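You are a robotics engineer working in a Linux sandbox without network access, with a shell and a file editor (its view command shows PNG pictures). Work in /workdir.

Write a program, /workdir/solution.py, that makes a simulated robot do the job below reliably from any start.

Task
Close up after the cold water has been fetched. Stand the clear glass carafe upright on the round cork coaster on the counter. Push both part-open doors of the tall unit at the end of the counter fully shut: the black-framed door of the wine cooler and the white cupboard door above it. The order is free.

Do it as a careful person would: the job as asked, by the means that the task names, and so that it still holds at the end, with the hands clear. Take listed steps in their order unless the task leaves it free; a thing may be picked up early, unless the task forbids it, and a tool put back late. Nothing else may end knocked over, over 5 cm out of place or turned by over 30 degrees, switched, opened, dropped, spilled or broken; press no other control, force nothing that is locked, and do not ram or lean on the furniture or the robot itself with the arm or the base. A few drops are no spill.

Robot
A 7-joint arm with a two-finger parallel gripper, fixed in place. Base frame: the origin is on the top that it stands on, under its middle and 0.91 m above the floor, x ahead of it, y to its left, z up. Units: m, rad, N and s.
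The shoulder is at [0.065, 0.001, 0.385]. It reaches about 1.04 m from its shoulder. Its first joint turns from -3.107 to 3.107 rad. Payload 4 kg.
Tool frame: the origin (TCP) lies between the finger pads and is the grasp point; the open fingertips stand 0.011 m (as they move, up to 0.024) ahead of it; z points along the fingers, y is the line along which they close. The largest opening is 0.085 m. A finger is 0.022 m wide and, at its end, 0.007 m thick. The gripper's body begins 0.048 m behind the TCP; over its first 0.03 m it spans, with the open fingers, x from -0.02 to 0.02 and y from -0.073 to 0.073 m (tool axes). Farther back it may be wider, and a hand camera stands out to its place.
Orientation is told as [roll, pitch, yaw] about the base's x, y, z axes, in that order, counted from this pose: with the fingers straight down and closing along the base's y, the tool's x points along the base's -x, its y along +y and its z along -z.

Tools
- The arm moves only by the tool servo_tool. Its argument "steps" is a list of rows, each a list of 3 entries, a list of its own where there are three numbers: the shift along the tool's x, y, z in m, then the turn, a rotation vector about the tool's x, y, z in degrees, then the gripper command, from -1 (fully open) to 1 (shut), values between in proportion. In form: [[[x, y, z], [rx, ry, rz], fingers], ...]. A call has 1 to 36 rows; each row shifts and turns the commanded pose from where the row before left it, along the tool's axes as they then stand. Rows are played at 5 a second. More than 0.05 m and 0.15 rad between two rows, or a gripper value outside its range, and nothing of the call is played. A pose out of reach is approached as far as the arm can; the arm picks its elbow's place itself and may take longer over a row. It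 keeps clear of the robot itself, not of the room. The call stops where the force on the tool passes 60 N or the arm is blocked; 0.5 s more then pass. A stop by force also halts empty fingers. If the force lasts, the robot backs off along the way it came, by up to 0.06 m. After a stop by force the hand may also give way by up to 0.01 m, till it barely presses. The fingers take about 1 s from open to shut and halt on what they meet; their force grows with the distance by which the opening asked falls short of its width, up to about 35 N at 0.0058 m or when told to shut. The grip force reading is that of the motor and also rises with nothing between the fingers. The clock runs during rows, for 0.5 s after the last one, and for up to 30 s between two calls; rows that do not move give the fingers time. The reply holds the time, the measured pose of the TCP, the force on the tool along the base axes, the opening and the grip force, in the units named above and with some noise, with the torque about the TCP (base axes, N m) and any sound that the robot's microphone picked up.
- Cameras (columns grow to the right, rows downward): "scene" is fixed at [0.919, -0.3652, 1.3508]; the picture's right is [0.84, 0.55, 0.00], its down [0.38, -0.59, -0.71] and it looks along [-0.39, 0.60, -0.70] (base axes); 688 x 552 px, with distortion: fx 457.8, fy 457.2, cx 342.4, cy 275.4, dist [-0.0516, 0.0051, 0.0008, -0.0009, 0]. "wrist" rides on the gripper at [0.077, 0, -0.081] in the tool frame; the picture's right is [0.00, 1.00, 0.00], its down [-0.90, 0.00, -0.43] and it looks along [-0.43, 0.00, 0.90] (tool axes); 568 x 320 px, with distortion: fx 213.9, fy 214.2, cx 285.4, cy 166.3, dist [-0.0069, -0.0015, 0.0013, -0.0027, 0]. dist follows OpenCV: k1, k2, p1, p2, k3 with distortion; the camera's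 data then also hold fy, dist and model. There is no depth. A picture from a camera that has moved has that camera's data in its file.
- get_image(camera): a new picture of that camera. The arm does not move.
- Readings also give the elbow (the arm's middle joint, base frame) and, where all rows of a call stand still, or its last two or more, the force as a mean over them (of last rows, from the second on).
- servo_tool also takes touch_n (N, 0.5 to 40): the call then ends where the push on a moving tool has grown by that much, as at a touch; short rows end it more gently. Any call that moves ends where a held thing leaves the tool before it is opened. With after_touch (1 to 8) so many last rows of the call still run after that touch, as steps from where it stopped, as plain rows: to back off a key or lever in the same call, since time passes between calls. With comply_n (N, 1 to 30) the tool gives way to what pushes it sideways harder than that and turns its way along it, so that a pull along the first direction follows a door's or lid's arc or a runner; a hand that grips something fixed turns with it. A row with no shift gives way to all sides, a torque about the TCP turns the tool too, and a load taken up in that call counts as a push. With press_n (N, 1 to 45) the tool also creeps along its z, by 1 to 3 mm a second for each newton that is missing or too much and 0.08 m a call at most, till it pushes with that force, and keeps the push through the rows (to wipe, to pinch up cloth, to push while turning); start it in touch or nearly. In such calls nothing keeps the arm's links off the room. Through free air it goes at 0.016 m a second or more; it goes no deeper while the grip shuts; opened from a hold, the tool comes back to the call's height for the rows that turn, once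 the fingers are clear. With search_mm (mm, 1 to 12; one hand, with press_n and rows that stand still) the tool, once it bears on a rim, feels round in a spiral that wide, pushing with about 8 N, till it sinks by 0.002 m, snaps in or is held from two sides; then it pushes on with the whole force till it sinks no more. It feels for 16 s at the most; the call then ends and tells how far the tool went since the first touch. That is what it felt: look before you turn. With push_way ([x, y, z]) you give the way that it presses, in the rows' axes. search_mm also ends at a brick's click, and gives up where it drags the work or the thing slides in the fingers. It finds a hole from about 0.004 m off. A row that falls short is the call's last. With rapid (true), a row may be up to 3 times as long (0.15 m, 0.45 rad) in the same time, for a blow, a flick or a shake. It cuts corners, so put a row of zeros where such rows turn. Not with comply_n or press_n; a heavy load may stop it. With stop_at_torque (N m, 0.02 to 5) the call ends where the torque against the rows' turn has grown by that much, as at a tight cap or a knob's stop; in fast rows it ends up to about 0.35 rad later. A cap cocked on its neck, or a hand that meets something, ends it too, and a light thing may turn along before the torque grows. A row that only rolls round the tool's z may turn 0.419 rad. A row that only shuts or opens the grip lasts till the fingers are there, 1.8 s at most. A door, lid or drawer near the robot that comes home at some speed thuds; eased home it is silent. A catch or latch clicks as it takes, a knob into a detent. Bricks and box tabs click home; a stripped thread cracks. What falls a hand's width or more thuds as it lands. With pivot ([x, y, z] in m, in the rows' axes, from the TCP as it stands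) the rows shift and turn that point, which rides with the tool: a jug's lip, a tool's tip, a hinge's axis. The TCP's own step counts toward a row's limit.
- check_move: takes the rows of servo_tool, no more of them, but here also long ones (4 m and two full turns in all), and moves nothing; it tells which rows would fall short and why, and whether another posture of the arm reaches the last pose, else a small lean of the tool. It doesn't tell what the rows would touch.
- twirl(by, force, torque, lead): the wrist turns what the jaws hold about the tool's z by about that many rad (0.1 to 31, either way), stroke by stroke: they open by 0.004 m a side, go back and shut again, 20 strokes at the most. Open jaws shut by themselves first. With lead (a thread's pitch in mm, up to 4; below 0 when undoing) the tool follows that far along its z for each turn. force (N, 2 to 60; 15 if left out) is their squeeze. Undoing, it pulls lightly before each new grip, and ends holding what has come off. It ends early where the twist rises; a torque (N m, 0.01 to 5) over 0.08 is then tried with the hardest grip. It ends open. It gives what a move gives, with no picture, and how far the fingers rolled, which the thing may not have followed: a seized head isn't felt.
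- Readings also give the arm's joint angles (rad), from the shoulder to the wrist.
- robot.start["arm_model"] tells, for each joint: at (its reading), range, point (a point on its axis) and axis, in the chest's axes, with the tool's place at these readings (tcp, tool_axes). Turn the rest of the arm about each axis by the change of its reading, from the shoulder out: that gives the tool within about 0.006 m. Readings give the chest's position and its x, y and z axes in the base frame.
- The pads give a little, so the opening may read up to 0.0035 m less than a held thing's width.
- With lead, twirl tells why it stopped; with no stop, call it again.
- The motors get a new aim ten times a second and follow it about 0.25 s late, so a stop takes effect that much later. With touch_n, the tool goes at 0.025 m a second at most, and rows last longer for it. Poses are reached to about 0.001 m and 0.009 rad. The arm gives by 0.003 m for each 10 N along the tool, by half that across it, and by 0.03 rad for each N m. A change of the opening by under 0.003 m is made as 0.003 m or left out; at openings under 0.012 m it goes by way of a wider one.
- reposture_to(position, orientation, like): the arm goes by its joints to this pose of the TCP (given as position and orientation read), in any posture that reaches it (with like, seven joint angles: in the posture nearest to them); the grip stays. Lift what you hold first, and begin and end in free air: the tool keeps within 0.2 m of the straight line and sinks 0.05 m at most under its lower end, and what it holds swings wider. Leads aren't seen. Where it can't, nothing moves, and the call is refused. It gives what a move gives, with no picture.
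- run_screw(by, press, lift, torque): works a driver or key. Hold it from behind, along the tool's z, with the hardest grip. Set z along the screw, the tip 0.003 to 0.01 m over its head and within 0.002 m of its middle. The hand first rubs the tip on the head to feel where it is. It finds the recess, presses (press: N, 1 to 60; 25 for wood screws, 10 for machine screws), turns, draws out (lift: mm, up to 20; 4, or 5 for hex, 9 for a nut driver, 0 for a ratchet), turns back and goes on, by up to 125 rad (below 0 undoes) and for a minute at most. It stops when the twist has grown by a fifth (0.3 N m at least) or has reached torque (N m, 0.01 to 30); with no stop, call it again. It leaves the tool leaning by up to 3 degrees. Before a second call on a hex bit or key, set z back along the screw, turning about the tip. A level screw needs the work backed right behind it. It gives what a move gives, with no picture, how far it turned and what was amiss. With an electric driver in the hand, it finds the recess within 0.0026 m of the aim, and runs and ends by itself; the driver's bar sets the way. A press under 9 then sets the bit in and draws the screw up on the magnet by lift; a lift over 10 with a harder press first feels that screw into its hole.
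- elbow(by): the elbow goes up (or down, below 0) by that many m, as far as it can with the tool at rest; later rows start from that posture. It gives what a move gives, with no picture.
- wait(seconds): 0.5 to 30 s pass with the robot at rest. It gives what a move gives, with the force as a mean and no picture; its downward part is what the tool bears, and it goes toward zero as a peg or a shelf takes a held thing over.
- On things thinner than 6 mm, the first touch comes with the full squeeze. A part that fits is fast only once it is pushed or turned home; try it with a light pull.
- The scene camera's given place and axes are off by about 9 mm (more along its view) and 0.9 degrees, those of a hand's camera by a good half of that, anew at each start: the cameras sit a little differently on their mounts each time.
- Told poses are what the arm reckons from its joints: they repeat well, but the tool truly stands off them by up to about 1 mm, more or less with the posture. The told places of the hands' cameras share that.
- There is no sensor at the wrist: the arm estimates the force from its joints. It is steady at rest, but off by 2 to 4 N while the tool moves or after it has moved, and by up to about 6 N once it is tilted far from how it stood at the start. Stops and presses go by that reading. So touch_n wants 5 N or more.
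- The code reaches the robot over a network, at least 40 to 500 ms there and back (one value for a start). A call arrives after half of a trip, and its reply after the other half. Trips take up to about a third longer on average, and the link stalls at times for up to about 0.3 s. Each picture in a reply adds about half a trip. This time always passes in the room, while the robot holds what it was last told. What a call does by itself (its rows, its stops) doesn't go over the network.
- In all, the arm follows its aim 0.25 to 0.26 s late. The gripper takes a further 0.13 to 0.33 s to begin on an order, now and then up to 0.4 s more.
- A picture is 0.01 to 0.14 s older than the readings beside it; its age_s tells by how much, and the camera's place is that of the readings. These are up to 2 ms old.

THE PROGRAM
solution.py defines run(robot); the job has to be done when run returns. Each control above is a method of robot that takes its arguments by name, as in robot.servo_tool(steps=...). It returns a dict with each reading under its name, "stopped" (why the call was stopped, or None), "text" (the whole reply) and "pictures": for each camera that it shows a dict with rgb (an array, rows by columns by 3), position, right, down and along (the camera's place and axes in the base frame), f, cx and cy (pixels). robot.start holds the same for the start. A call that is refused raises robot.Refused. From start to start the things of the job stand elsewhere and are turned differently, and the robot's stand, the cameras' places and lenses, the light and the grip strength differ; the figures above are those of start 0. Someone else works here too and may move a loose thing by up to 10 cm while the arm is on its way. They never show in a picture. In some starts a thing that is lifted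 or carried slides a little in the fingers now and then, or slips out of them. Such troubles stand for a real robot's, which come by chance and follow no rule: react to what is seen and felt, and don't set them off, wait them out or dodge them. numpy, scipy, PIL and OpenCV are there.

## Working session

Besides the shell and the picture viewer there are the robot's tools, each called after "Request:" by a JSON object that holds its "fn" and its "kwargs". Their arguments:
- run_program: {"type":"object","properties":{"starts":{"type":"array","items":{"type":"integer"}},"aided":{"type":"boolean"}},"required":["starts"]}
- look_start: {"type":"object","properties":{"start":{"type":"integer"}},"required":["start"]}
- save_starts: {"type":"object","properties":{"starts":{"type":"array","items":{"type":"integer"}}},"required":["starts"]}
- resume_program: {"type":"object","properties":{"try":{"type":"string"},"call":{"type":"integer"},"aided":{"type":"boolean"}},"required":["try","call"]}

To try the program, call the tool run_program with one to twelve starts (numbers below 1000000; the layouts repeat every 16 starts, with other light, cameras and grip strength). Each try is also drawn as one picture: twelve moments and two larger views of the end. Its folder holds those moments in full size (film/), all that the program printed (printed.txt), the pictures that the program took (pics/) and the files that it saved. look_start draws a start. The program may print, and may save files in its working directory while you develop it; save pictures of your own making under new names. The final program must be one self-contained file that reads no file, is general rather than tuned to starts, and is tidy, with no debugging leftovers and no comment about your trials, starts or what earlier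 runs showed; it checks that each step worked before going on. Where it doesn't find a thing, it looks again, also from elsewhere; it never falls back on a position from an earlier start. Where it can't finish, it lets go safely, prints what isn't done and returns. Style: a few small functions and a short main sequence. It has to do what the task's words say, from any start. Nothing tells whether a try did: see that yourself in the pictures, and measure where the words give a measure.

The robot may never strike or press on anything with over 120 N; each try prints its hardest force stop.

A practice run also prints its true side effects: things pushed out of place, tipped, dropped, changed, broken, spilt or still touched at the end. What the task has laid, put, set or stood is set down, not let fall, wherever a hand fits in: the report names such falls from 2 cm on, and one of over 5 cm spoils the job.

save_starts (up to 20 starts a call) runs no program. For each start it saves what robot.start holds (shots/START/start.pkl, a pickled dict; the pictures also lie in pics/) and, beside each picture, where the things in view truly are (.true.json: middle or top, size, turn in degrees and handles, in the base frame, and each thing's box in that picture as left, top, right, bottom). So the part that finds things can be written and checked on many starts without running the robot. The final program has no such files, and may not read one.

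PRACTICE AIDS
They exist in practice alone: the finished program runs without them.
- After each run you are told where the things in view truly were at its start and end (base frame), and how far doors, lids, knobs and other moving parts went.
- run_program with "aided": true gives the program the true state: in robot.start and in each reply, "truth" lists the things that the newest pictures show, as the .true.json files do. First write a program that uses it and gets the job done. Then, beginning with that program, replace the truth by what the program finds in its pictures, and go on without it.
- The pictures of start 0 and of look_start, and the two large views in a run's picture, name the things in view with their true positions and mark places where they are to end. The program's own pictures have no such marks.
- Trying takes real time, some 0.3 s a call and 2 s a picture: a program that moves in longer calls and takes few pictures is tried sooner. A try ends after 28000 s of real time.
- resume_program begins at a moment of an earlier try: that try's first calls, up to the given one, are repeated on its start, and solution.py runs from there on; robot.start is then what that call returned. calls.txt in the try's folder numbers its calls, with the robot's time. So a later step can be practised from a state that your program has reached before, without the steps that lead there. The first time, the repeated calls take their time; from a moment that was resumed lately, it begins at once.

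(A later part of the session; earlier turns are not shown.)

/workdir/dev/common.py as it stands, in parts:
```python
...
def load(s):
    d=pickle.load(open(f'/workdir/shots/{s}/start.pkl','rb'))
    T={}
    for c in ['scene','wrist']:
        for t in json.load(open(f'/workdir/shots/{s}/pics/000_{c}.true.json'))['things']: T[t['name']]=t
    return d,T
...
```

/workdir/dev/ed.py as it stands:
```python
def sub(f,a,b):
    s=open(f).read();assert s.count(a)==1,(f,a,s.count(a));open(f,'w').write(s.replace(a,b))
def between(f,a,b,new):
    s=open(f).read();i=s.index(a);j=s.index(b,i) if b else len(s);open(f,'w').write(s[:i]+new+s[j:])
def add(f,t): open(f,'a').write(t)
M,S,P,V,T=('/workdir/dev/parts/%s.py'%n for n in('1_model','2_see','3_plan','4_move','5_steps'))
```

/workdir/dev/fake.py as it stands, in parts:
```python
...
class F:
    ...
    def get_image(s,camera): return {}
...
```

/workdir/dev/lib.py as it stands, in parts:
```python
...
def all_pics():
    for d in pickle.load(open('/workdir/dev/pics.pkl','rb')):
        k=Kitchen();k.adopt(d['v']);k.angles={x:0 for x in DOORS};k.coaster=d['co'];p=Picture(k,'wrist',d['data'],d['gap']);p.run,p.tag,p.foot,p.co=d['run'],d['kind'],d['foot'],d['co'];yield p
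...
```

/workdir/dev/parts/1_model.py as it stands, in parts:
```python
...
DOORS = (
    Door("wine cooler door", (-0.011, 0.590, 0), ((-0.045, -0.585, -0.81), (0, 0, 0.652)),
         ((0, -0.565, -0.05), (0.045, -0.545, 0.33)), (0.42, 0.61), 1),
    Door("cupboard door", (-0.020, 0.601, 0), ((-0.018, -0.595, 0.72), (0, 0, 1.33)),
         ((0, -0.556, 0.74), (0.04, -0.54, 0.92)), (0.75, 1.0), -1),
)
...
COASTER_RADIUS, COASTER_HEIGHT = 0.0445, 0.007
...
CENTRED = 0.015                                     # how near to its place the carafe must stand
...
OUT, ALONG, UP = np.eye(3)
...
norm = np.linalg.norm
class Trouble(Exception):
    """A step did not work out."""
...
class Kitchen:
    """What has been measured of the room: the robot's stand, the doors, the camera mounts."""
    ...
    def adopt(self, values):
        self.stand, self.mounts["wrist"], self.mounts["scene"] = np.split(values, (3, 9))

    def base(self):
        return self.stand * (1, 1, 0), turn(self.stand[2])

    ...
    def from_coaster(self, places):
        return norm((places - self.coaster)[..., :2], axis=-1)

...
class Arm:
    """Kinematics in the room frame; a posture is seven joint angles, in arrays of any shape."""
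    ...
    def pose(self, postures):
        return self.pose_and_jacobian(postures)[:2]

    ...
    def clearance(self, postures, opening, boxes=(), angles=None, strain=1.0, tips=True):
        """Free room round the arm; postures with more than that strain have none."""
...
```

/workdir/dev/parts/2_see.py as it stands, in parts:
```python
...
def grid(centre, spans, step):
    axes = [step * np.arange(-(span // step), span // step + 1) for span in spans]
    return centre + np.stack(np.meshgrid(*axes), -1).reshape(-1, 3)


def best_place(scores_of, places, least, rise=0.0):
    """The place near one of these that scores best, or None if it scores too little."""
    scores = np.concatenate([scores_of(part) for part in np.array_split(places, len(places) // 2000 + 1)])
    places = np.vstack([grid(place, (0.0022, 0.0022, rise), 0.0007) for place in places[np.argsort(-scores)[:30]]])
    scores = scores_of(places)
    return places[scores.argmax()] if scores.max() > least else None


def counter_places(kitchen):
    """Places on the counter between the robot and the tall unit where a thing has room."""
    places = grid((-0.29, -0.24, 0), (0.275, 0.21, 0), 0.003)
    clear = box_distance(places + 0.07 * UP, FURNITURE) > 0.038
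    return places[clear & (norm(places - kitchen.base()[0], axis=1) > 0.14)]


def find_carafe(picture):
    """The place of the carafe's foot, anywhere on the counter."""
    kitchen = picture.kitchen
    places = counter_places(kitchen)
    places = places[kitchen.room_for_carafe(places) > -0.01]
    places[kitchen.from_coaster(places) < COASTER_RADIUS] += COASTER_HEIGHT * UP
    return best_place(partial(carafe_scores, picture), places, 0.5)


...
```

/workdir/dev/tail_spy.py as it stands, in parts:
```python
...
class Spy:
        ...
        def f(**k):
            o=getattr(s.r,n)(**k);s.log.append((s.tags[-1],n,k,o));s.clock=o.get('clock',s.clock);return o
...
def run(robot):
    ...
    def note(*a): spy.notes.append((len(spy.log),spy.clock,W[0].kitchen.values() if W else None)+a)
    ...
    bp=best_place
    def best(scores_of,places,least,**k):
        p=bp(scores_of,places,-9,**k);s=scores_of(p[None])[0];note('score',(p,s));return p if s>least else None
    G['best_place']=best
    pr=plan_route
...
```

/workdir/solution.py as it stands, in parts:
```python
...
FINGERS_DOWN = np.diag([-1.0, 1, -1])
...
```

View /workdir/dev/z.png

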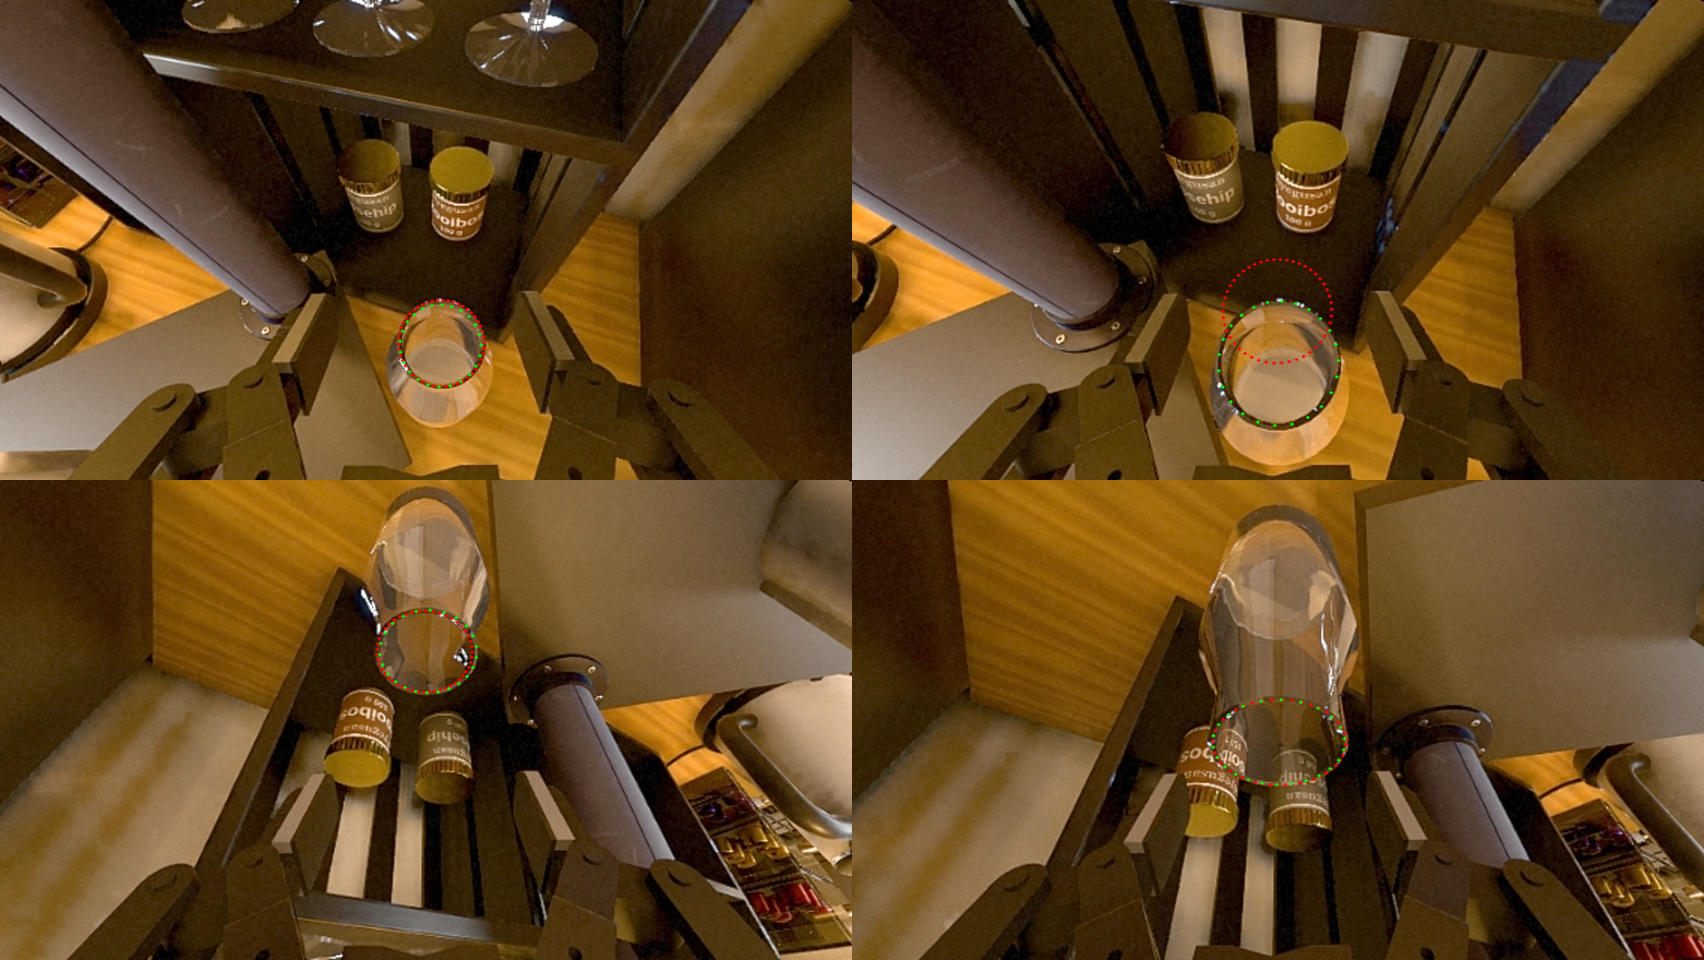

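```bash
cd /workdir/dev; export OMP_NUM_THREADS=1; cp -r parts parts_bak2; cat > e1.py <<'E'
from ed import *
between(S,'def best_place','def counter_places','''def best_place(scores_of, places, rise=0.0):
    """The place near one of these that scores best, and its score."""
    parts = np.array_split(places, len(places) // 2000 + 1)
    leading = places[np.argsort(-np.concatenate([scores_of(part) for part in parts]))[:30]]
    places = np.vstack([grid(place, (0.0022, 0.0022, rise), 0.0007) for place in leading])
    scores = scores_of(places)
    return places[scores.argmax()], scores.max()


''')
between(S,'    return best_place(partial(carafe_scores, picture), places, 0.5)',None,'''    foot, score = best_place(partial(carafe_scores, picture), places)
    return foot if score > 0.5 else None


def pinpoint_carafe(picture, expected):
    """The carafe's foot, seen from close above; away from the expected place it must show more clearly."""
    places = grid(expected * (1, 1, 0) + 0.003 * UP, (0.04, 0.04, 0.006), 0.002)
    foot, score = best_place(partial(carafe_scores, picture), places, rise=0.001)
    if score < (0.33 if norm((foot - expected)[:2]) < 0.015 else 0.55):
        raise Trouble("the carafe is not where it was seen")
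    return foot


def find_coaster(picture, foot):
    """The middle of the coaster's top; one that should be under the carafe must show clearly, near by."""
    kitchen = picture.kitchen
    places, least = counter_places(kitchen) + COASTER_HEIGHT * UP, 0.36
    if kitchen.from_coaster(foot) < CENTRED:
        places, least = places[kitchen.from_coaster(places) < 0.11], 0.42
    coaster, score = best_place(partial(coaster_scores, picture, foot=foot), places)
    return coaster if score > least else None
''')
sub('tail_spy.py','''    def best(scores_of,places,least,**k):
        p=bp(scores_of,places,-9,**k);s=scores_of(p[None])[0];note('score',(p,s));return p if s>least else None
''','''    def best(*a,**k):
        o=bp(*a,**k);note('score',o);return o
''')
E
python e1.py; cat > t2.py <<'E'
import lib
from lib import *
from itertools import islice
bp=best_place;L=[]
def best(*a,**k): o=bp(*a,**k);L.append(o);return o
lib.best_place=best
for p in islice((p for p in all_pics() if p.tag=='end'),int(sys.argv[1]),None,2):
    find_coaster(p,p.foot)
    if L[-1][1]>.27: print(p.run,L[-1][0]-p.co,'%.2f'%L[-1][1])
print(len(L))
E
python mkpics.py; (python t2.py 0 & python t2.py 1; wait)
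```

```text
239
009_start2 [0.057 0.074 0.   ] 0.28
016_start0 [ 0.026 -0.019  0.   ] 0.27
016_start7 [0.021 0.015 0.   ] 0.27
016_start7 [0.019 0.021 0.   ] 0.28
017_start2 [-0.035  0.08   0.   ] 0.29
017_start2 [0.01  0.085 0.   ] 0.30
017_start4 [-0.046 -0.025  0.   ] 0.27
017_start6 [0.048 0.087 0.   ] 0.28
018_start105 [-0.034 -0.022  0.   ] 0.29
018_start106 [ 0.003 -0.078  0.   ] 0.30
30
009_start0 [ 0.031 -0.015  0.   ] 0.33
010_start11 [-0.028 -0.023  0.   ] 0.28
016_start1 [-0.076 -0.073  0.   ] 0.32
018_start112 [ 0.026 -0.014  0.   ] 0.32
30
```

```bash
cd /workdir/dev; export OMP_NUM_THREADS=1; cat > mkhook.py <<'E'
import sys,pickle,numpy as np
# usage: start:kind:dx:dy ...
D={}
for a in sys.argv[1:]:
    s,k,dx,dy=a.split(':');st=pickle.load(open('/workdir/shots/%s/start.pkl'%s,'rb'))
    D[tuple(float(x) for x in st['joint angles'])+(round(float(st['pictures']['wrist']['f']),1),)]=(k,float(dx),float(dy))
open('hook.py','w').write('''
def hook(G,spy):
    key=tuple(float(x) for x in spy.start['joint angles'])+(round(float(spy.start['pictures']['wrist']['f']),1),)
    cfg=%r.get(key)
    if not cfg: return
    name={'o':'find_coaster','c':'find_carafe'}[cfg[0]];f=G[name];done=[]
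    def g(*a,**k):
        o=f(*a,**k)
        if o is not None and not done: done.append(1);print('offset',cfg);return o+(cfg[1],cfg[2],0)
        return o
    G[name]=g
'''%D)
E
python mkhook.py 26:o:0:0.025 27:o:-0.025:0.025 31:o:-0.03:0.04 20:o:0:0.07 30:c:0.03:0.03; cat parts/*.py hook.py tail_spy.py > ../solution.py; cat hook.py | head -5 | cut -c1-300
```

```text
def hook(G,spy):
    key=tuple(float(x) for x in spy.start['joint angles'])+(round(float(spy.start['pictures']['wrist']['f']),1),)
    cfg={(-0.747, 0.003, 0.058, 1.59, 0.0, 1.55, -2.337, 213.9): ('o', 0.0, 0.025), (-1.895, -0.494, -1.23, 1.573, -0.468, 1.724, -2.513, 213.9): ('o', -0.025, 0.025), (-0.246, -0.002, -0.016, 1.593, 0.0, 1.55, -2.909, 213.9): ('o', -0.03, 0.04), (-0.745, 0.003, 0.054, 1.59, 0.0, 1.55, -2.342, 213.9
    if not cfg: return
```

Request:
{"fn": "run_program", "kwargs": {"starts": [109,26,27,31,20,30]}}

```text
start 109: the program ran to its end; ended at 239 s after 85 calls; force stops 0; side effects: none; picture: runs/019_start109/film.png
truly, at the start (base frame, m): soda carafe middle [0.151, 0.387, 0.093], turned -164.0 degrees; cork coaster middle [0.191, 0.185, 0.004], turned -12.0 degrees; high cupboard door middle [0.731, 0.382, 1.025], turned to 25.0 degrees (shut 0.0, open 100.0); wine cooler door middle [0.775, 0.358, -0.079], turned to 35.0 degrees (shut 0.0, open 105.0)
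truly, at the end (base frame, m): soda carafe middle [0.193, 0.183, 0.1], turned -162.0 degrees; cork coaster middle [0.191, 0.185, 0.004], turned -12.0 degrees; high cupboard door middle [0.625, 0.454, 1.025], turned to -0.0 degrees (shut 0.0, open 100.0); wine cooler door middle [0.623, 0.446, -0.079], turned to -0.0 degrees (shut 0.0, open 105.0); wine glass middle [-0.014, 0.361, 0.392], turned 45.0 degrees; wine glass middle [-0.074, 0.301, 0.392], turned 45.0 degrees; wine glass middle [-0.134, 0.24, 0.392], turned 45.0 degrees; wine glass middle [-0.081, 0.428, 0.392], turned 45.0 degrees; wine glass middle [-0.141, 0.368, 0.392], turned 45.0 degrees; wine glass middle [-0.202, 0.308, 0.392], turned 45.0 degrees; wine glass middle [-0.014, 0.361, 0.682], turned 45.0 degrees; latte glass middle [-0.212, 0.156, 0.512], turned 45.0 degrees; wine glass middle [-0.074, 0.301, 0.682], turned 45.0 degrees
truly, parts that move: high cupboard door turns from 0 (shut) to 100 (open) degrees: 25 at the start, 0 to 25 on the way, -0 at the end; wine cooler door turns from 0 (shut) to 105 (open) degrees: 35 at the start, -0 to 35 on the way, -0 at the end
clock 239.1 cpu 56

start 26: the program ran to its end; ended at 234 s after 83 calls; force stops 0; side effects: none; picture: runs/019_start26/film.png
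truly, at the start (base frame, m): soda carafe middle [0.243, -0.11, 0.093], turned -39.0 degrees; cork coaster middle [0.117, -0.228, 0.004], turned 178.0 degrees; high cupboard door middle [0.382, -0.731, 1.025], turned to 25.0 degrees (shut 0.0, open 100.0); wine cooler door middle [0.358, -0.775, -0.079], turned to 35.0 degrees (shut 0.0, open 105.0); red wine bottle middle [0.446, -0.345, 0.412], turned -41.0 degrees; wine glass middle [0.361, 0.014, 0.392], turned -45.0 degrees; wine glass middle [0.301, 0.074, 0.392], turned -45.0 degrees; white wine bottle middle [0.516, -0.414, 0.412], turned -35.0 degrees; wine glass middle [0.361, 0.014, 0.682], turned -45.0 degrees; white wine bottle middle [0.58, -0.346, 0.412], turned -39.0 degrees; wine glass middle [0.428, 0.081, 0.392], turned -45.0 degrees; wine glass middle [0.301, 0.074, 0.682], turned -45.0 degrees; wine glass middle [0.24, 0.134, 0.392], turned -45.0 degrees; wine glass middle [0.368, 0.141, 0.392], turned -45.0 degrees; white wine bottle middle [0.65, -0.28, 0.412], turned -43.0 degrees; wine glass middle [0.424, -0.342, 0.826], turned -55.0 degrees
truly, at the end (base frame, m): soda carafe middle [0.132, -0.244, 0.1], turned -43.0 degrees; cork coaster middle [0.117, -0.228, 0.004], turned 178.0 degrees; high cupboard door middle [0.454, -0.625, 1.025], turned to -0.0 degrees (shut 0.0, open 100.0); wine cooler door middle [0.446, -0.623, -0.079], turned to -0.0 degrees (shut 0.0, open 105.0); wine glass middle [0.361, 0.014, 0.392], turned -45.0 degrees; wine glass middle [0.301, 0.074, 0.392], turned -45.0 degrees; wine glass middle [0.24, 0.134, 0.392], turned -45.0 degrees; wine glass middle [0.428, 0.081, 0.392], turned -45.0 degrees; caddy lid middle [0.332, 0.049, 0.109], turned -45.0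 degrees; wine glass middle [0.368, 0.141, 0.392], turned -45.0 degrees; caddy lid middle [0.24, 0.113, 0.109], turned -45.0 degrees
truly, parts that move: high cupboard door turns from 0 (shut) to 100 (open) degrees: 25 at the start, -0 to 25 on the way, -0 at the end; wine cooler door turns from 0 (shut) to 105 (open) degrees: 35 at the start, -0 to 35 on the way, -0 at the end
offset ('o', 0.0, 0.025)
clock 234.1 cpu 52

start 27: the program ran to its end; ended at 224 s after 69 calls; force stops 5, the hardest at 86 N; side effects: top cupboard door is still touched; picture: runs/019_start27/film.png
truly, at the start (base frame, m): soda carafe middle [-0.118, 0.282, 0.093], turned 55.0 degrees; cork coaster middle [0.077, 0.283, 0.004], turned -101.0 degrees; high cupboard door middle [0.247, 0.787, 1.025], turned to 25.0 degrees (shut 0.0, open 100.0); wine cooler door middle [0.295, 0.801, -0.079], turned to 35.0 degrees (shut 0.0, open 105.0)
truly, at the end (base frame, m): soda carafe middle [-0.118, 0.282, 0.093], turned 55.0 degrees; cork coaster middle [0.077, 0.283, 0.004], turned -101.0 degrees; high cupboard door middle [0.25, 0.788, 1.025], turned to 25.7 degrees (shut 0.0, open 100.0); wine cooler door middle [0.126, 0.756, -0.079], turned to 0.0 degrees (shut 0.0, open 105.0); wine glass middle [0.032, 0.542, 0.826], turned 102.0 degrees; snaps glass middle [0.046, 0.775, 0.766], turned 83.0 degrees; tealight holder middle [0.041, 0.848, 0.764], turned 82.0 degrees; wine glass middle [-0.058, 0.541, 0.826], turned 80.0 degrees
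truly, parts that move: high cupboard door turns from 0 (shut) to 100 (open) degrees: 25 at the start, 0 to 25.7 on the way, 25.7 at the end; wine cooler door turns from 0 (shut) to 105 (open) degrees: 35 at the start, -0 to 35 on the way, 0 at the end; kettle lid turns from 0 (shut) to 82 (open) degrees: -0 at the start, -0 to -0 on the way, -0 at the end
! survey the carafe is not seen
! survey the carafe is not seen
! survey the carafe is not seen
! survey the carafe is not seen
! survey the carafe is not seen
! survey the carafe is not seen
! survey the carafe is not seen
! survey the carafe is not seen
Not done: standing the carafe on the coaster (the carafe is not seen).
clock 224.3 cpu 54

start 31: the program ran to its end; ended at 449 s after 153 calls; force stops 0; side effects: none; picture: runs/019_start31/film.png
truly, at the start (base frame, m): soda carafe middle [0.131, 0.334, 0.093], turned -160.0 degrees; cork coaster middle [0.263, 0.15, 0.004], turned 46.0 degrees; high cupboard door middle [0.731, 0.382, 1.025], turned to 25.0 degrees (shut 0.0, open 100.0); wine cooler door middle [0.775, 0.358, -0.079], turned to 35.0 degrees (shut 0.0, open 105.0)
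truly, at the end (base frame, m): soda carafe middle [0.265, 0.147, 0.1], turned -147.0 degrees; cork coaster middle [0.263, 0.15, 0.004], turned 45.0 degrees; high cupboard door middle [0.625, 0.454, 1.025], turned to -0.0 degrees (shut 0.0, open 100.0); wine cooler door middle [0.623, 0.446, -0.079], turned to -0.0 degrees (shut 0.0, open 105.0); wine glass middle [-0.014, 0.361, 0.392], turned 45.0 degrees; wine glass middle [-0.074, 0.301, 0.392], turned 45.0 degrees; wine glass middle [-0.134, 0.24, 0.392], turned 45.0 degrees; wine glass middle [-0.081, 0.428, 0.392], turned 45.0 degrees; wine glass middle [-0.141, 0.368, 0.392], turned 45.0 degrees; wine glass middle [-0.202, 0.308, 0.392], turned 45.0 degrees; wine glass middle [-0.014, 0.361, 0.682], turned 45.0 degrees
truly, parts that move: high cupboard door turns from 0 (shut) to 100 (open) degrees: 25 at the start, -0 to 25 on the way, -0 at the end; wine cooler door turns from 0 (shut) to 105 (open) degrees: 35 at the start, -0 to 35 on the way, -0 at the end
offset ('o', -0.03, 0.04)
! carry no clear way for the carafe
clock 448.1 cpu 106

start 20: the program ran to its end; ended at 324 s after 102 calls; force stops 0; side effects: none; picture: runs/019_start20/film.png
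truly, at the start (base frame, m): soda carafe middle [0.344, -0.228, 0.093], turned -9.0 degrees; cork coaster middle [0.147, -0.243, 0.004], turned 115.0 degrees; high cupboard door middle [0.382, -0.731, 1.025], turned to 25.0 degrees (shut 0.0, open 100.0); wine cooler door middle [0.358, -0.775, -0.079], turned to 35.0 degrees (shut 0.0, open 105.0); red wine bottle middle [0.446, -0.345, 0.412], turned -41.0 degrees; red wine bottle middle [0.515, -0.28, 0.412], turned -51.0 degrees; wine glass middle [0.361, 0.014, 0.392], turned -45.0 degrees; wine glass middle [0.301, 0.074, 0.392], turned -45.0 degrees; white wine bottle middle [0.516, -0.414, 0.412], turned -35.0 degrees; wine glass middle [0.361, 0.014, 0.682], turned -45.0 degrees; white wine bottle middle [0.58, -0.346, 0.412], turned -39.0 degrees; wine glass middle [0.428, 0.081, 0.392], turned -45.0 degrees; wine glass middle [0.301, 0.074, 0.682], turned -45.0 degrees; wine glass middle [0.24, 0.134, 0.392], turned -45.0 degrees; wine glass middle [0.368, 0.141, 0.392], turned -45.0 degrees; white wine bottle middle [0.65, -0.28, 0.412], turned -43.0 degrees
truly, at the end (base frame, m): soda carafe middle [0.147, -0.245, 0.1], turned -93.0 degrees; cork coaster middle [0.147, -0.243, 0.004], turned 115.0 degrees; high cupboard door middle [0.454, -0.625, 1.025], turned to 0.0 degrees (shut 0.0, open 100.0); wine cooler door middle [0.446, -0.623, -0.079], turned to -0.0 degrees (shut 0.0, open 105.0); wine glass middle [0.361, 0.014, 0.392], turned -45.0 degrees; wine glass middle [0.301, 0.074, 0.392], turned -45.0 degrees; wine glass middle [0.24, 0.134, 0.392], turned -45.0 degrees; wine glass middle [0.428, 0.081, 0.392], turned -45.0 degrees; wine glass middle [0.368, 0.141, 0.392], turned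 -45.0 degrees
truly, parts that move: high cupboard door turns from 0 (shut) to 100 (open) degrees: 25 at the start, -0 to 25 on the way, 0 at the end; wine cooler door turns from 0 (shut) to 105 (open) degrees: 35 at the start, -0 to 35 on the way, -0 at the end; kettle switch turns from 0 (shut) to 14 (open) degrees: -0 at the start, -0 to -0 on the way, -0 at the end; kettle lid turns from 0 (shut) to 82 (open) degrees: -0 at the start, -0 to -0 on the way, -0 at the end
offset ('c', 0.03, 0.03)
clock 323.4 cpu 65

start 30: the program ran to its end; ended at 264 s after 92 calls; force stops 0; side effects: none; picture: runs/019_start30/film.png
truly, at the start (base frame, m): soda carafe middle [0.295, -0.08, 0.093], turned 98.0 degrees; cork coaster middle [0.146, -0.238, 0.004], turned -56.0 degrees; high cupboard door middle [0.382, -0.731, 1.025], turned to 25.0 degrees (shut 0.0, open 100.0); wine cooler door middle [0.358, -0.775, -0.079], turned to 35.0 degrees (shut 0.0, open 105.0); wine glass middle [0.361, 0.014, 0.392], turned -45.0 degrees; wine glass middle [0.301, 0.074, 0.392], turned -45.0 degrees; wine glass middle [0.361, 0.014, 0.682], turned -45.0 degrees; wine glass middle [0.428, 0.081, 0.392], turned -45.0 degrees; wine glass middle [0.301, 0.074, 0.682], turned -45.0 degrees; wine glass middle [0.24, 0.134, 0.392], turned -45.0 degrees; wine glass middle [0.368, 0.141, 0.392], turned -45.0 degrees; wine glass middle [0.428, 0.081, 0.682], turned -45.0 degrees; wine glass middle [0.24, 0.134, 0.682], turned -45.0 degrees; wine glass middle [0.368, 0.141, 0.682], turned -45.0 degrees; wine glass middle [0.308, 0.202, 0.392], turned -45.0 degrees; wine glass middle [0.423, -0.468, 0.826], turned -44.0 degrees
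truly, at the end (base frame, m): soda carafe middle [0.143, -0.239, 0.1], turned 75.0 degrees; cork coaster middle [0.146, -0.238, 0.004], turned -56.0 degrees; high cupboard door middle [0.454, -0.625, 1.025], turned to -0.0 degrees (shut 0.0, open 100.0); wine cooler door middle [0.446, -0.623, -0.079], turned to -0.0 degrees (shut 0.0, open 105.0); wine glass middle [0.361, 0.014, 0.392], turned -45.0 degrees; wine glass middle [0.301, 0.074, 0.392], turned -45.0 degrees; wine glass middle [0.24, 0.134, 0.392], turned -45.0 degrees; wine glass middle [0.428, 0.081, 0.392], turned -45.0 degrees; wine glass middle [0.368, 0.141, 0.392], turned -45.0 degrees; wine glass middle [0.361, 0.014, 0.682], turned -45.0 degrees
truly, parts that move: high cupboard door turns from 0 (shut) to 100 (open) degrees: 25 at the start, -0 to 25 on the way, -0 at the end; wine cooler door turns from 0 (shut) to 105 (open) degrees: 35 at the start, -0 to 35 on the way, -0 at the end
offset ('c', 0.03, 0.03)
clock 263.3 cpu 62
```

```bash
cd /workdir/dev; export OMP_NUM_THREADS=1; python notes.py 019; cat > t3.py <<'E'
from lib import *
r='../runs/019_start27';st,log=pickle.load(open(r+'/log.pkl','rb'));N=pickle.load(open(r+'/notes.pkl','rb'))
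k=Kitchen();k.adopt(N[-1][2]);k.angles={d:0 for d in DOORS};arm=Arm(st,k)
for i,(t,n,kw,o) in enumerate(log):
    if 'position' in o:
        q=np.array(o['joint angles']);p,X=arm.pose(q);org,A=k.base()
        print(i,t,len(kw.get('steps',[])),'%.0f'%o['clock'],p,'z',X[:,2],'x',X[:,0],'F',np.round(A@o['contact_force']),'%.3f'%arm.clearance(q,o['finger_gap'],strain=99),o['stopped'] and o['stopped'][:50])
E
python t3.py
```

```text
019_start109 L13 n190 st[3 -1 7] d24.8 d33.5 d24.8 home0 home-1 C[-319 -79]0.78 o[-142 -193]0.66 P[-315 -78]0.54 P[-316 -77]0.39 let_go C[-144 -192]0.82 o0.16? C[-144 -191]0.93 o0.21? C[-142 -192]0.88 o0.28? | minroom 0.009 press_home t239
019_start20 L4 n188 st[0 -1 0] d24.8 d34.2 d24.8 home1 home0 C[-232 -51]0.81 o[-79 -181]0.79 P[-232 -52]0.73 P[-231 -51]0.92 P[-230 -50]0.95 let_go C[-80 -179]1.02 o0.14? C[-81 -180]1.11 o0.19? C[-81 -180]1.14 o0.26? | minroom 0.007 hover t323
019_start26 L10 n190 st[1 1 2] d25.1 d34.0 d25.1 home1 home0 C[-243 -203]0.82 o[-69 -214]0.76 P[-242 -206]0.83 P[-242 -205]0.71 let_go C[-69 -191]1.03 o0.13? C[-70 -191]1.14 o0.40? C[-70 -190]1.11 o0.14? | minroom 0.010 press_home t234
019_start27 L11 n202 st[0 -2 -1] d24.8 d34.7 d24.8 home1 home1 <<survey: the carafe is not seen>> <<survey: the carafe is not seen>> <<survey: the carafe is not seen>> <<survey: the carafe is not seen>> <<survey: the carafe is not seen>> <<survey: the carafe is not seen>> <<survey: the carafe is not seen>> <<survey: the carafe is not seen>> | minroom 0.009 press_home t224
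019_start30 L14 n158 st[1 0 2] d25.0 d34.0 d25.0 home0 home0 C[-303 -193]0.81 o[-82 -187]0.79 P[-300 -187]0.64 P[-299 -190]0.53 P[-301 -190]0.54 let_go C[-81 -188]1.30 o0.11? C[-82 -189]1.32 o0.13? C[-81 -187]1.41 o0.24? | minroom 0.009 press_home t263
019_start31 L15 n171 st[1 0 3] d24.8 d34.0 d24.8 home0 home0 C[-295 -126]0.71 o[-68 -166]0.64 P[-295 -127]1.37 P[-296 -127]1.44 let_go C[-105 -111]0.50? C[-93 -119]0.65 o[-67 -166]0.64 P[-114 -97]0.56 P[-106 -110]0.68 P[-107 -111]0.75 <<carry: no clear way for the carafe>> let_go C[-118 -98]0.54 o[-100 -128]0.52 P[-114 -100]0.89 P[-114 -100]0.86 let_go C[-95 -134]0.96 o[-68 -165]0.60 P[-96 -136]1.21 P[-96 -136]1.32 let_go C[-66 -166]0.94 o0.25? C[-66 -165]0.97 o0.15? C[-66 -165]1.02 o0.25? | minroom 0.011 press_home t448
2 get_bearings 12 16 [ 0.089 -0.522  0.483] z [-0.296  0.189 -0.936] x [-0.894  0.292  0.341] F [ 0. -2. -2.] 0.037 None
3 get_bearings 12 19 [ 0.018 -0.656  0.529] z [-0.122  0.197 -0.973] x [-0.878  0.436  0.198] F [-0. -2. -1.] 0.044 None
4 get_bearings 10 22 [-0.01  -0.769  0.509] z [ 0.001  0.154 -0.988] x [-0.757  0.646  0.1  ] F [-1. -0.  0.] 0.078 None
5 get_bearings 11 25 [ 0.154 -0.76   0.47 ] z [ 0.08   0.196 -0.977] x [-0.997  0.03  -0.076] F [-1. -2. -1.] 0.078 None
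6 get_bearings 10 28 [ 0.329 -0.617  0.451] z [ 0.165  0.384 -0.908] x [-0.691 -0.612 -0.384] F [-3.  0. -2.] 0.079 None
7 get_bearings 12 31 [ 0.359 -0.409  0.475] z [ 0.024  0.614 -0.789] x [-0.066 -0.787 -0.614] F [ 1. -4. -2.] 0.079 None
8 get_bearings 10 34 [ 0.167 -0.279  0.448] z [-0.327  0.222 -0.918] x [ 0.713 -0.58  -0.394] F [ 1. -3. -2.] 0.079 None
9 get_bearings 10 36 [ 0.03  -0.311  0.424] z [-0.141 -0.313 -0.939] x [ 0.955  0.208 -0.213] F [-0.  1. -0.] 0.056 None
10 get_bearings 13 40 [-0.003 -0.241  0.442] z [-0.364 -0.188 -0.912] x [ 0.806  0.427 -0.41 ] F [ 1.  1. -0.] 0.079 None
11 get_bearings 4 41 [-0.005 -0.153  0.445] z [-0.381  0.039 -0.924] x [ 0.799  0.517 -0.308] F [ 3. -2. -3.] 0.079 None
13 measure_doors 11 46 [-0.091 -0.204  0.478] z [-0.808 -0.046 -0.587] x [ 0.565  0.222 -0.795] F [ 2. -4. -4.] 0.080 None
14 measure_doors 10 49 [-0.119 -0.215  0.577] z [-0.999  0.047 -0.023] x [ 0.013 -0.197 -0.98 ] F [ 1. -8. -8.] 0.045 None
15 measure_doors 10 51 [-0.055 -0.181  0.659] z [-0.831  0.312  0.46 ] x [-0.555 -0.52  -0.649] F [ 2. -9. -9.] 0.081 None
16 measure_doors 10 54 [ 0.063 -0.132  0.655] z [-0.435  0.643  0.63 ] x [-0.815 -0.579  0.029] F [ 1. -9. -8.] 0.082 None
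17 measure_doors 10 57 [ 0.176 -0.108  0.566] z [-0.022  0.878  0.477] x [-0.683 -0.362  0.634] F [ 1. -9. -6.] 0.082 None
18 measure_doors 6 58 [ 0.213 -0.113  0.525] z [0.12  0.919 0.377] x [-0.584 -0.241  0.775] F [-2. -8. -4.] 0.081 None
20 shut_door 4 62 [ 0.213 -0.113  0.525] z [0.12  0.919 0.377] x [-0.585 -0.241  0.774] F [-2. -8. -4.] 0.081 None
21 shut_door 11 69 [ 0.325 -0.054  0.549] z [0.127 0.851 0.51 ] x [-0.815 -0.204  0.543] F [-1. -8. -6.] 0.082 None
22 shut_door 10 71 [0.392 0.014 0.55 ] z [0.034 0.822 0.569] x [-0.97  -0.111  0.218] F [  0. -10.  -6.] 0.082 None
23 shut_door 10 74 [0.402 0.084 0.536] z [-0.17   0.838  0.518] x [-0.981 -0.094 -0.17 ] F [  1. -12.  -6.] 0.082 None
24 shut_door 10 77 [0.376 0.146 0.514] z [-0.405  0.861  0.308] x [-0.816 -0.187 -0.547] F [ 1. -8. -7.] 0.051 None
25 shut_door 1 78 [0.376 0.147 0.513] z [-0.404  0.861  0.308] x [-0.816 -0.188 -0.546] F [ 0. -9. -7.] 0.051 None
26 shut_door 36 86 [0.071 0.033 0.522] z [-0.938  0.157  0.309] x [-0.311 -0.776 -0.548] F [ 4. -9. -8.] 0.057 None
27 shut_door 4 87 [0.032 0.031 0.522] z [-0.95   0.045  0.308] x [-0.215 -0.808 -0.548] F [  3.  -7. -10.] 0.017 None
28 press_home 18 90 [0.016 0.031 0.522] z [-0.95   0.05   0.309] x [-0.22  -0.807 -0.547] F [ 3. -8. -9.] 0.001 stopped in row 14: the force on the tool changed b
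29 shut_door 8 93 [0.112 0.037 0.518] z [-0.916  0.257  0.307] x [-0.391 -0.74  -0.548] F [ 1. -8. -7.] 0.081 None
30 shut_door 4 94 [0.111 0.037 0.518] z [-0.916  0.256  0.308] x [-0.391 -0.739 -0.548] F [ 1. -8. -7.] 0.081 None
31 shut_door 11 103 [0.133 0.09  0.431] z [-0.881  0.466 -0.086] x [-0.19  -0.514 -0.836] F [ 2. -7. -7.] 0.081 None
32 shut_door 10 106 [0.225 0.123 0.353] z [-0.611  0.635 -0.473] x [ 0.37  -0.299 -0.88 ] F [ 3. -4. -5.] 0.081 None
33 shut_door 10 109 [0.357 0.131 0.333] z [-0.195  0.713 -0.674] x [ 0.894 -0.153 -0.42 ] F [ 1. -3.  0.] 0.080 None
34 shut_door 10 112 [0.494 0.122 0.386] z [ 0.235  0.747 -0.622] x [ 0.943 -0.019  0.333] F [-0. -2. -1.] 0.080 None
35 shut_door 10 114 [0.585 0.107 0.504] z [ 0.543  0.754 -0.369] x [0.412 0.143 0.9  ] F [-2. -4. -0.] 0.080 None
36 shut_door 10 117 [0.605 0.099 0.65 ] z [ 0.614  0.789 -0.013] x [-0.37   0.302  0.879] F [-1. -4. -3.] 0.079 None
37 shut_door 10 120 [0.547 0.101 0.774] z [0.451 0.851 0.269] x [-0.882  0.379  0.28 ] F [-1. -7. -5.] 0.079 None
38 shut_door 13 123 [0.425 0.116 0.805] z [0.142 0.933 0.329] x [-0.982  0.174 -0.068] F [-1. -8. -4.] 0.079 None
39 shut_door 8 125 [0.285 0.086 0.786] z [-0.129  0.984  0.123] x [-0.927 -0.076 -0.368] F [-1. -7. -4.] 0.078 None
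40 shut_door 36 133 [0.052 0.027 0.789] z [-0.885  0.45   0.119] x [-0.461 -0.809 -0.366] F [ 2. -8. -8.] 0.011 None
41 shut_door 4 135 [0.023 0.028 0.789] z [-0.931  0.348  0.113] x [-0.364 -0.856 -0.367] F [ 2. -8. -8.] -0.001 None
42 press_home 18 139 [0.006 0.027 0.791] z [-0.927  0.356  0.12 ] x [-0.374 -0.852 -0.366] F [ 3. -8. -7.] -0.000 stopped in row 14: the force on the tool changed b
43 shut_door 6 140 [0.082 0.029 0.789] z [-0.828  0.548  0.121] x [-0.55  -0.748 -0.371] F [ 3. -9. -6.] 0.040 None
44 survey 11 144 [0.19  0.092 0.839] z [-0.469  0.788  0.4  ] x [-0.873 -0.481 -0.076] F [  5. -23. -23.] 0.079 None
45 survey 11 147 [0.175 0.087 0.84 ] z [-0.425  0.842  0.334] x [-0.872 -0.48   0.1  ] F [ 4. -7. -4.] 0.078 stopped in row 9: the arm was blocked (hand on som
46 survey 11 151 [0.161 0.083 0.833] z [-0.402  0.856  0.325] x [-0.885 -0.454  0.101] F [  1.  -7. -12.] 0.078 stopped in row 8: the force on the tool passed its
47 survey 11 154 [0.147 0.079 0.834] z [-0.378  0.86   0.344] x [-0.899 -0.43   0.088] F [  1.  -7. -12.] 0.078 stopped in row 8: the arm was blocked (hand on som
48 survey 11 158 [0.197 0.094 0.833] z [-0.446  0.815  0.37 ] x [-0.857 -0.508  0.086] F [14. -4. -6.] 0.078 stopped in row 9: the arm was blocked (hand on som
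49 survey 11 161 [0.174 0.086 0.83 ] z [-0.438  0.821  0.365] x [-0.874 -0.485  0.04 ] F [ 5. -9. -7.] 0.078 stopped in row 7: the arm was blocked (hand on som
50 survey 10 165 [0.195 0.097 0.829] z [-0.462  0.794  0.395] x [-0.852 -0.52   0.049] F [ -5. -29. -23.] 0.078 stopped in row 10: the arm was blocked (hand on so
51 survey 11 168 [0.168 0.087 0.834] z [-0.398  0.822  0.406] x [-0.88  -0.467  0.083] F [  0.  -6. -13.] 0.078 stopped in row 9: the arm was blocked (hand on som
52 survey 11 171 [0.157 0.083 0.834] z [-0.384  0.834  0.396] x [-0.891 -0.447  0.078] F [ 4. -7. -4.] 0.078 stopped in row 7: the arm was blocked (hand on som
53 survey 11 175 [0.129 0.075 0.833] z [-0.337  0.857  0.39 ] x [-0.914 -0.397  0.081] F [ 4. -6. -7.] 0.078 stopped in row 10: the arm was blocked (hand on so
54 survey 11 178 [0.164 0.084 0.829] z [-0.427  0.828  0.364] x [-0.885 -0.465  0.018] F [  0. -22. -16.] 0.078 stopped in row 10: the arm was blocked (hand on so
55 survey 11 181 [0.155 0.086 0.814] z [-0.39   0.862  0.325] x [-0.895 -0.437  0.085] F [  1.  -7. -13.] 0.078 stopped in row 7: the force on the tool passed its
56 survey 11 185 [0.185 0.092 0.808] z [-0.446  0.843  0.302] x [-0.88  -0.474  0.025] F [  8. -15. -10.] 0.078 stopped in row 10: the arm was blocked (hand on so
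57 survey 11 188 [0.158 0.086 0.815] z [-0.391  0.866  0.313] x [-0.895 -0.436  0.088] F [ 6. -6. -2.] 0.078 stopped in row 8: the arm was blocked (hand on som
58 survey 11 191 [0.144 0.083 0.811] z [-0.375  0.874  0.308] x [-0.915 -0.403  0.03 ] F [ 4. -8. -6.] 0.078 stopped in row 7: the arm was blocked (hand on som
59 survey 11 194 [0.169 0.092 0.814] z [-0.406  0.851  0.333] x [-0.893 -0.447  0.055] F [  3. -23. -18.] 0.078 stopped in row 10: the arm was blocked (hand on so
60 survey 11 198 [0.147 0.085 0.813] z [-0.369  0.868  0.333] x [-0.907 -0.414  0.073] F [ 0. -7. -6.] 0.078 stopped in row 9: the arm was blocked (hand on som
61 survey 11 201 [0.136 0.081 0.811] z [-0.354  0.876  0.327] x [-0.915 -0.397  0.072] F [ -0. -11.  -6.] 0.078 stopped in row 7: the force on the tool passed its
62 survey 11 203 [0.163 0.086 0.811] z [-0.366  0.877  0.31 ] x [-0.917 -0.396  0.036] F [ 3. -7. -6.] 0.078 stopped in row 6: the force on the tool passed its
63 survey 10 206 [0.188 0.095 0.803] z [-0.464  0.829  0.313] x [-0.864 -0.501  0.045] F [  1. -18.  -8.] 0.078 stopped in row 8: the arm was blocked (hand on som
64 survey 11 210 [0.168 0.09  0.797] z [-0.396  0.881  0.26 ] x [-0.903 -0.425  0.065] F [ 5. -6. -9.] 0.078 stopped in row 8: the arm was blocked (hand on som
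65 survey 11 213 [0.182 0.097 0.804] z [-0.434  0.85   0.299] x [-0.877 -0.474  0.072] F [-11. -23. -20.] 0.078 stopped in row 10: the arm was blocked (hand on so
66 survey 11 216 [0.172 0.094 0.805] z [-0.416  0.859  0.299] x [-0.886 -0.457  0.08 ] F [ 6. -4. -0.] 0.078 stopped in row 10: the arm was blocked (hand on so
67 survey 11 220 [0.21  0.11  0.804] z [-0.48   0.824  0.3  ] x [-0.847 -0.524  0.085] F [4. 4. 2.] 0.078 stopped in row 10: the arm was blocked (hand on so
68 survey 11 224 [0.228 0.117 0.804] z [-0.502  0.802  0.325] x [-0.829 -0.553  0.086] F [ -4. -10.  -8.] 0.078 stopped in row 10: the force on the tool passed it
```

View /workdir/runs/019_start27/film.png

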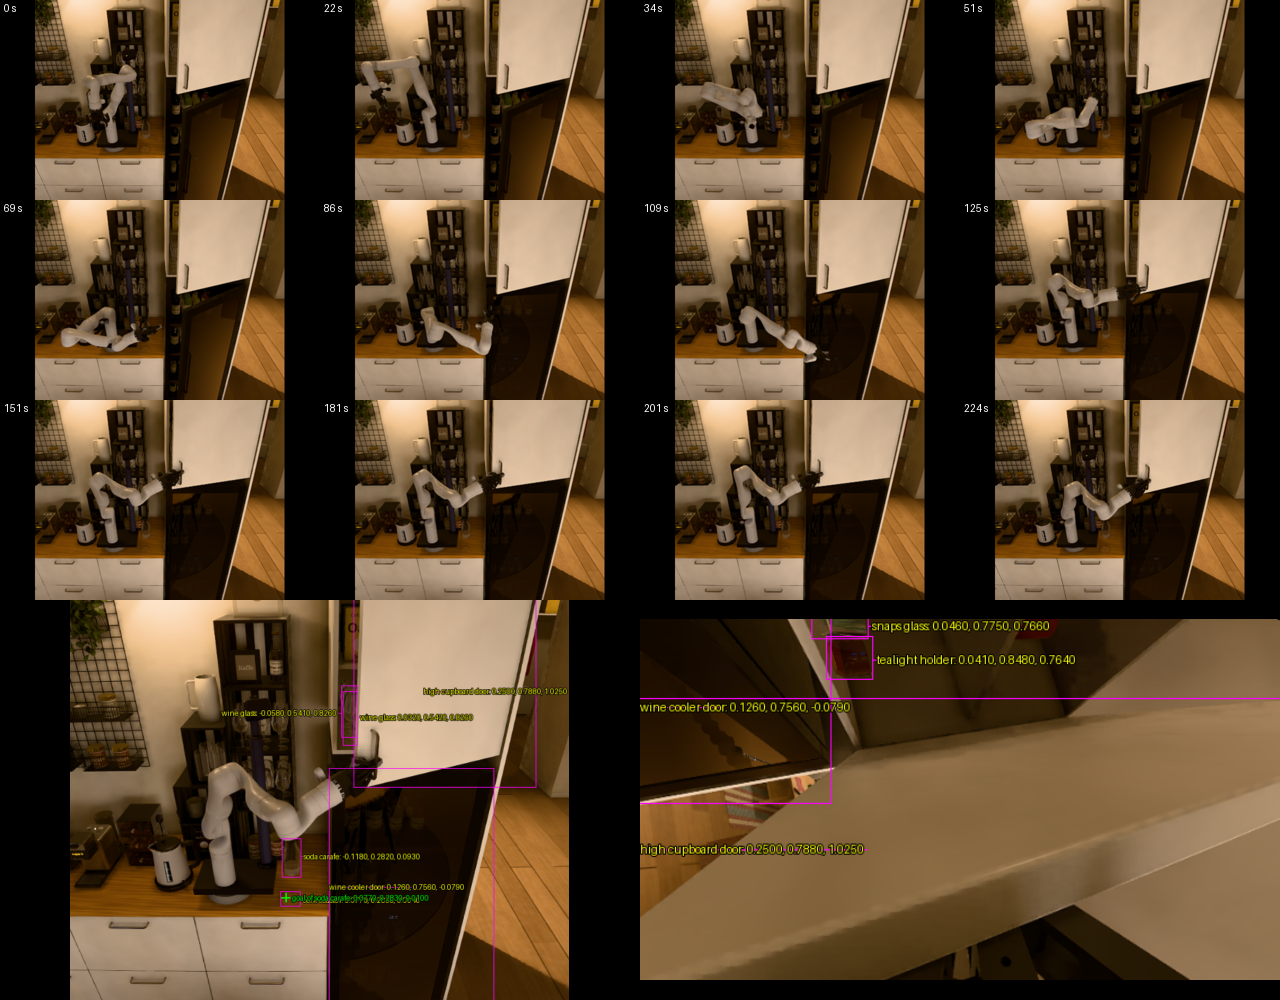

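```bash
cd /workdir/dev; export OMP_NUM_THREADS=1; sed -n 40,50p ../runs/019_start27/calls.txt | cut -c1-200; cat > t4.py <<'E'
from lib import *
r='../runs/019_start27';st,log=pickle.load(open(r+'/log.pkl','rb'));N=pickle.load(open(r+'/notes.pkl','rb'))
k=Kitchen();k.adopt(N[-1][2]);k.angles={d:0 for d in DOORS};arm=Arm(st,k);org,A=k.base()
for i in (41,42,43,44):
    o=log[i-1][3];p=org+A@o['position'];X=A@Rotation.from_euler('xyz',o['orientation']).as_matrix()@FINGERS_DOWN
    print(i,log[i][3]['text'][:700])
    if i>42:
      for s,w,f in log[i][2]['steps']:
        p=p+X@s;X=X@Rotation.from_rotvec(np.radians(w)).as_matrix();t=p+.024*X[:,2]-DOORS[1].hinge;print('  ',p,X[:,2],f,'tip r %.3f ang %.1f'%(norm(t[:2]),np.degrees(np.arctan2(t[0],-t[1]))))
open('../solution.py','w').write('''
ROWS=%r
def ang(r):
    o=r.get_image(camera='scene');print(round(o.get('clock',0),1),[t['now'] for t in o['truth'] if t['name']=='high cupboard door'])
def run(robot):
    ang(robot);robot.get_image(camera='wrist')
    for rows in ROWS:
        for i in range(0,len(rows),3):
            o=robot.servo_tool(steps=rows[i:i+3]);print(o['contact_force'],o['stopped']);ang(robot)
        robot.get_image(camera='wrist');print('--')
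'''%[log[i][2]['steps'] for i in (43,44)])
E
python t4.py
```

```text
40 125.3 s servo_tool
41 133.3 s servo_tool
42 135.0 s servo_tool
43 138.6 s servo_tool
44 140.4 s servo_tool
45 144.4 s servo_tool
46 147.4 s servo_tool
47 150.6 s servo_tool
48 154.1 s servo_tool
49 158.0 s servo_tool
50 160.9 s servo_tool
41 clock: 135.0
position: [0.1727, 0.487, 0.7896]
orientation: [1.693, -0.375, 1.17]
contact_force: [1.8, -7.6, -7.7]
ft_torque: [0.4, 0.92, -1.23]
finger_gap: 0.0
grasp_force: 25.8
joint angles: [0.405, 0.745, -0.948, 0.871, 2.03, -1.676, 0.192]
elbow: [0.3221, 0.1039, 0.6979]
joints allow a turn about the tool's z of: [3.142, -2.967]
chest position: [0.0001, 0.0002, 0.3848]
chest axes: [[1.0, 0.0, 0.0], [0.0, 1.0, 0.0], [0.0, 0.0, 1.0]]
heard: click
42 clock: 138.6
position: [0.1558, 0.4864, 0.7907]
orientation: [1.7, -0.373, 1.157]
contact_force: [3.3, -7.9, -6.8]
ft_torque: [0.39, 0.82, -1.2]
finger_gap: 0.0
grasp_force: 26.0
joint angles: [0.386, 0.705, -0.953, 0.955, 2.002, -1.637, 0.234]
elbow: [0.312, 0.0939, 0.7091]
joints allow a turn about the tool's z of: [3.316, -2.967]
chest position: [0.0001, 0.0002, 0.3848]
chest axes: [[1.0, 0.0, 0.0], [0.0, 1.0, 0.0], [0.0, 0.0, 1.0]]
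stopped in row 14: the force on the tool changed by as much as was asked; the commanded pose now lies on the row's line, as far along as the tool got
43 clock: 140.4
position: [0.2329, 0.4884, 0.7887]
orientation: [1.702, -0.378, 0.937]
contact_force: [2.9, -8.8, -6.5]
ft_torque: [0.49, 0.59, -1.08]
finger_gap: 0.0
grasp_force: 25.4
joint angles: [0.257, 0.684, -0.899, 0.974, 1.969, -1.578, 0.271]
elbow: [0.316, 0.059, 0.7141]
joints allow a turn about the tool's z of: [3.316, -3.142]
chest position: [0.0001, 0.0002, 0.3848]
chest axes: [[1.0, 0.0, 0.0], [0.0, 1.0, 0.0], [0.0, 0.0, 1.0]]
   [0.023 0.028 0.791] [-0.926  0.358  0.123] 1.0 tip r 0.564 ang 2.1
   [0.023 0.028 0.791] [-0.926  0.358  0.123] 1.0 tip r 0.564 ang 2.1
   [0.038 0.028 0.79 ] [-0.904  0.409  0.123] 1.0 tip r 0.564 ang 3.7
   [0.053 0.028 0.79 ] [-0.88   0.46   0.123] 1.0 tip r 0.564 ang 5.3
   [0.069 0.028 0.789] [-0.852  0.508  0.123] 1.0 tip r 0.564 ang 6.9
   [0.083 0.029 0.788] [-0.822  0.556  0.123] 1.0 tip r 0.565 ang 8.5
44 clock: 144.4
position: [0.3389, 0.5507, 0.8388]
orientation: [1.984, -0.075, 0.504]
contact_force: [5.5, -23.2, -22.7]
ft_torque: [0.05, 0.45, -1.39]
finger_gap: 0.0
grasp_force: 22.3
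joint angles: [0.183, 0.684, -0.937, 1.129, 1.649, -1.154, 0.286]
elbow: [0.3192, 0.04, 0.7139]
joints allow a turn about the tool's z of: [3.316, -2.793]
chest position: [0.0002, 0.0002, 0.3848]
chest axes: [[1.0, 0.0, -0.0003], [0.0, 1.0, 0.0001], [0.0003, -0.0001, 1.0]]
   [0.082 0.029 0.789] [-0.828  0.548  0.121] 1.0 tip r 0.564 ang 8.4
   [0.082 0.029 0.789] [-0.828  0.548  0.121] 1.0 tip r 0.564 ang 8.4
   [0.09  0.038 0.798] [-0.801  0.577  0.161] 1.0 tip r 0.556 ang 9.4
   [0.098 0.047 0.807] [-0.771  0.604  0.2  ] 1.0 tip r 0.549 ang 10.5
   [0.107 0.055 0.816] [-0.739  0.631  0.237] 1.0 tip r 0.543 ang 11.7
   [0.117 0.062 0.823] [-0.704  0.656  0.272] 1.0 tip r 0.537 ang 13.0
   [0.128 0.07  0.83 ] [-0.666  0.681  0.305] 1.0 tip r 0.532 ang 14.4
   [0.139 0.076 0.837] [-0.626  0.704  0.335] 1.0 tip r 0.528 ang 15.9
   [0.151 0.083 0.842] [-0.584  0.726  0.363] 1.0 tip r 0.525 ang 17.4
   [0.164 0.089 0.847] [-0.539  0.748  0.387] 1.0 tip r 0.522 ang 19.1
   [0.176 0.095 0.85 ] [-0.494  0.768  0.408] 1.0 tip r 0.521 ang 20.8
```

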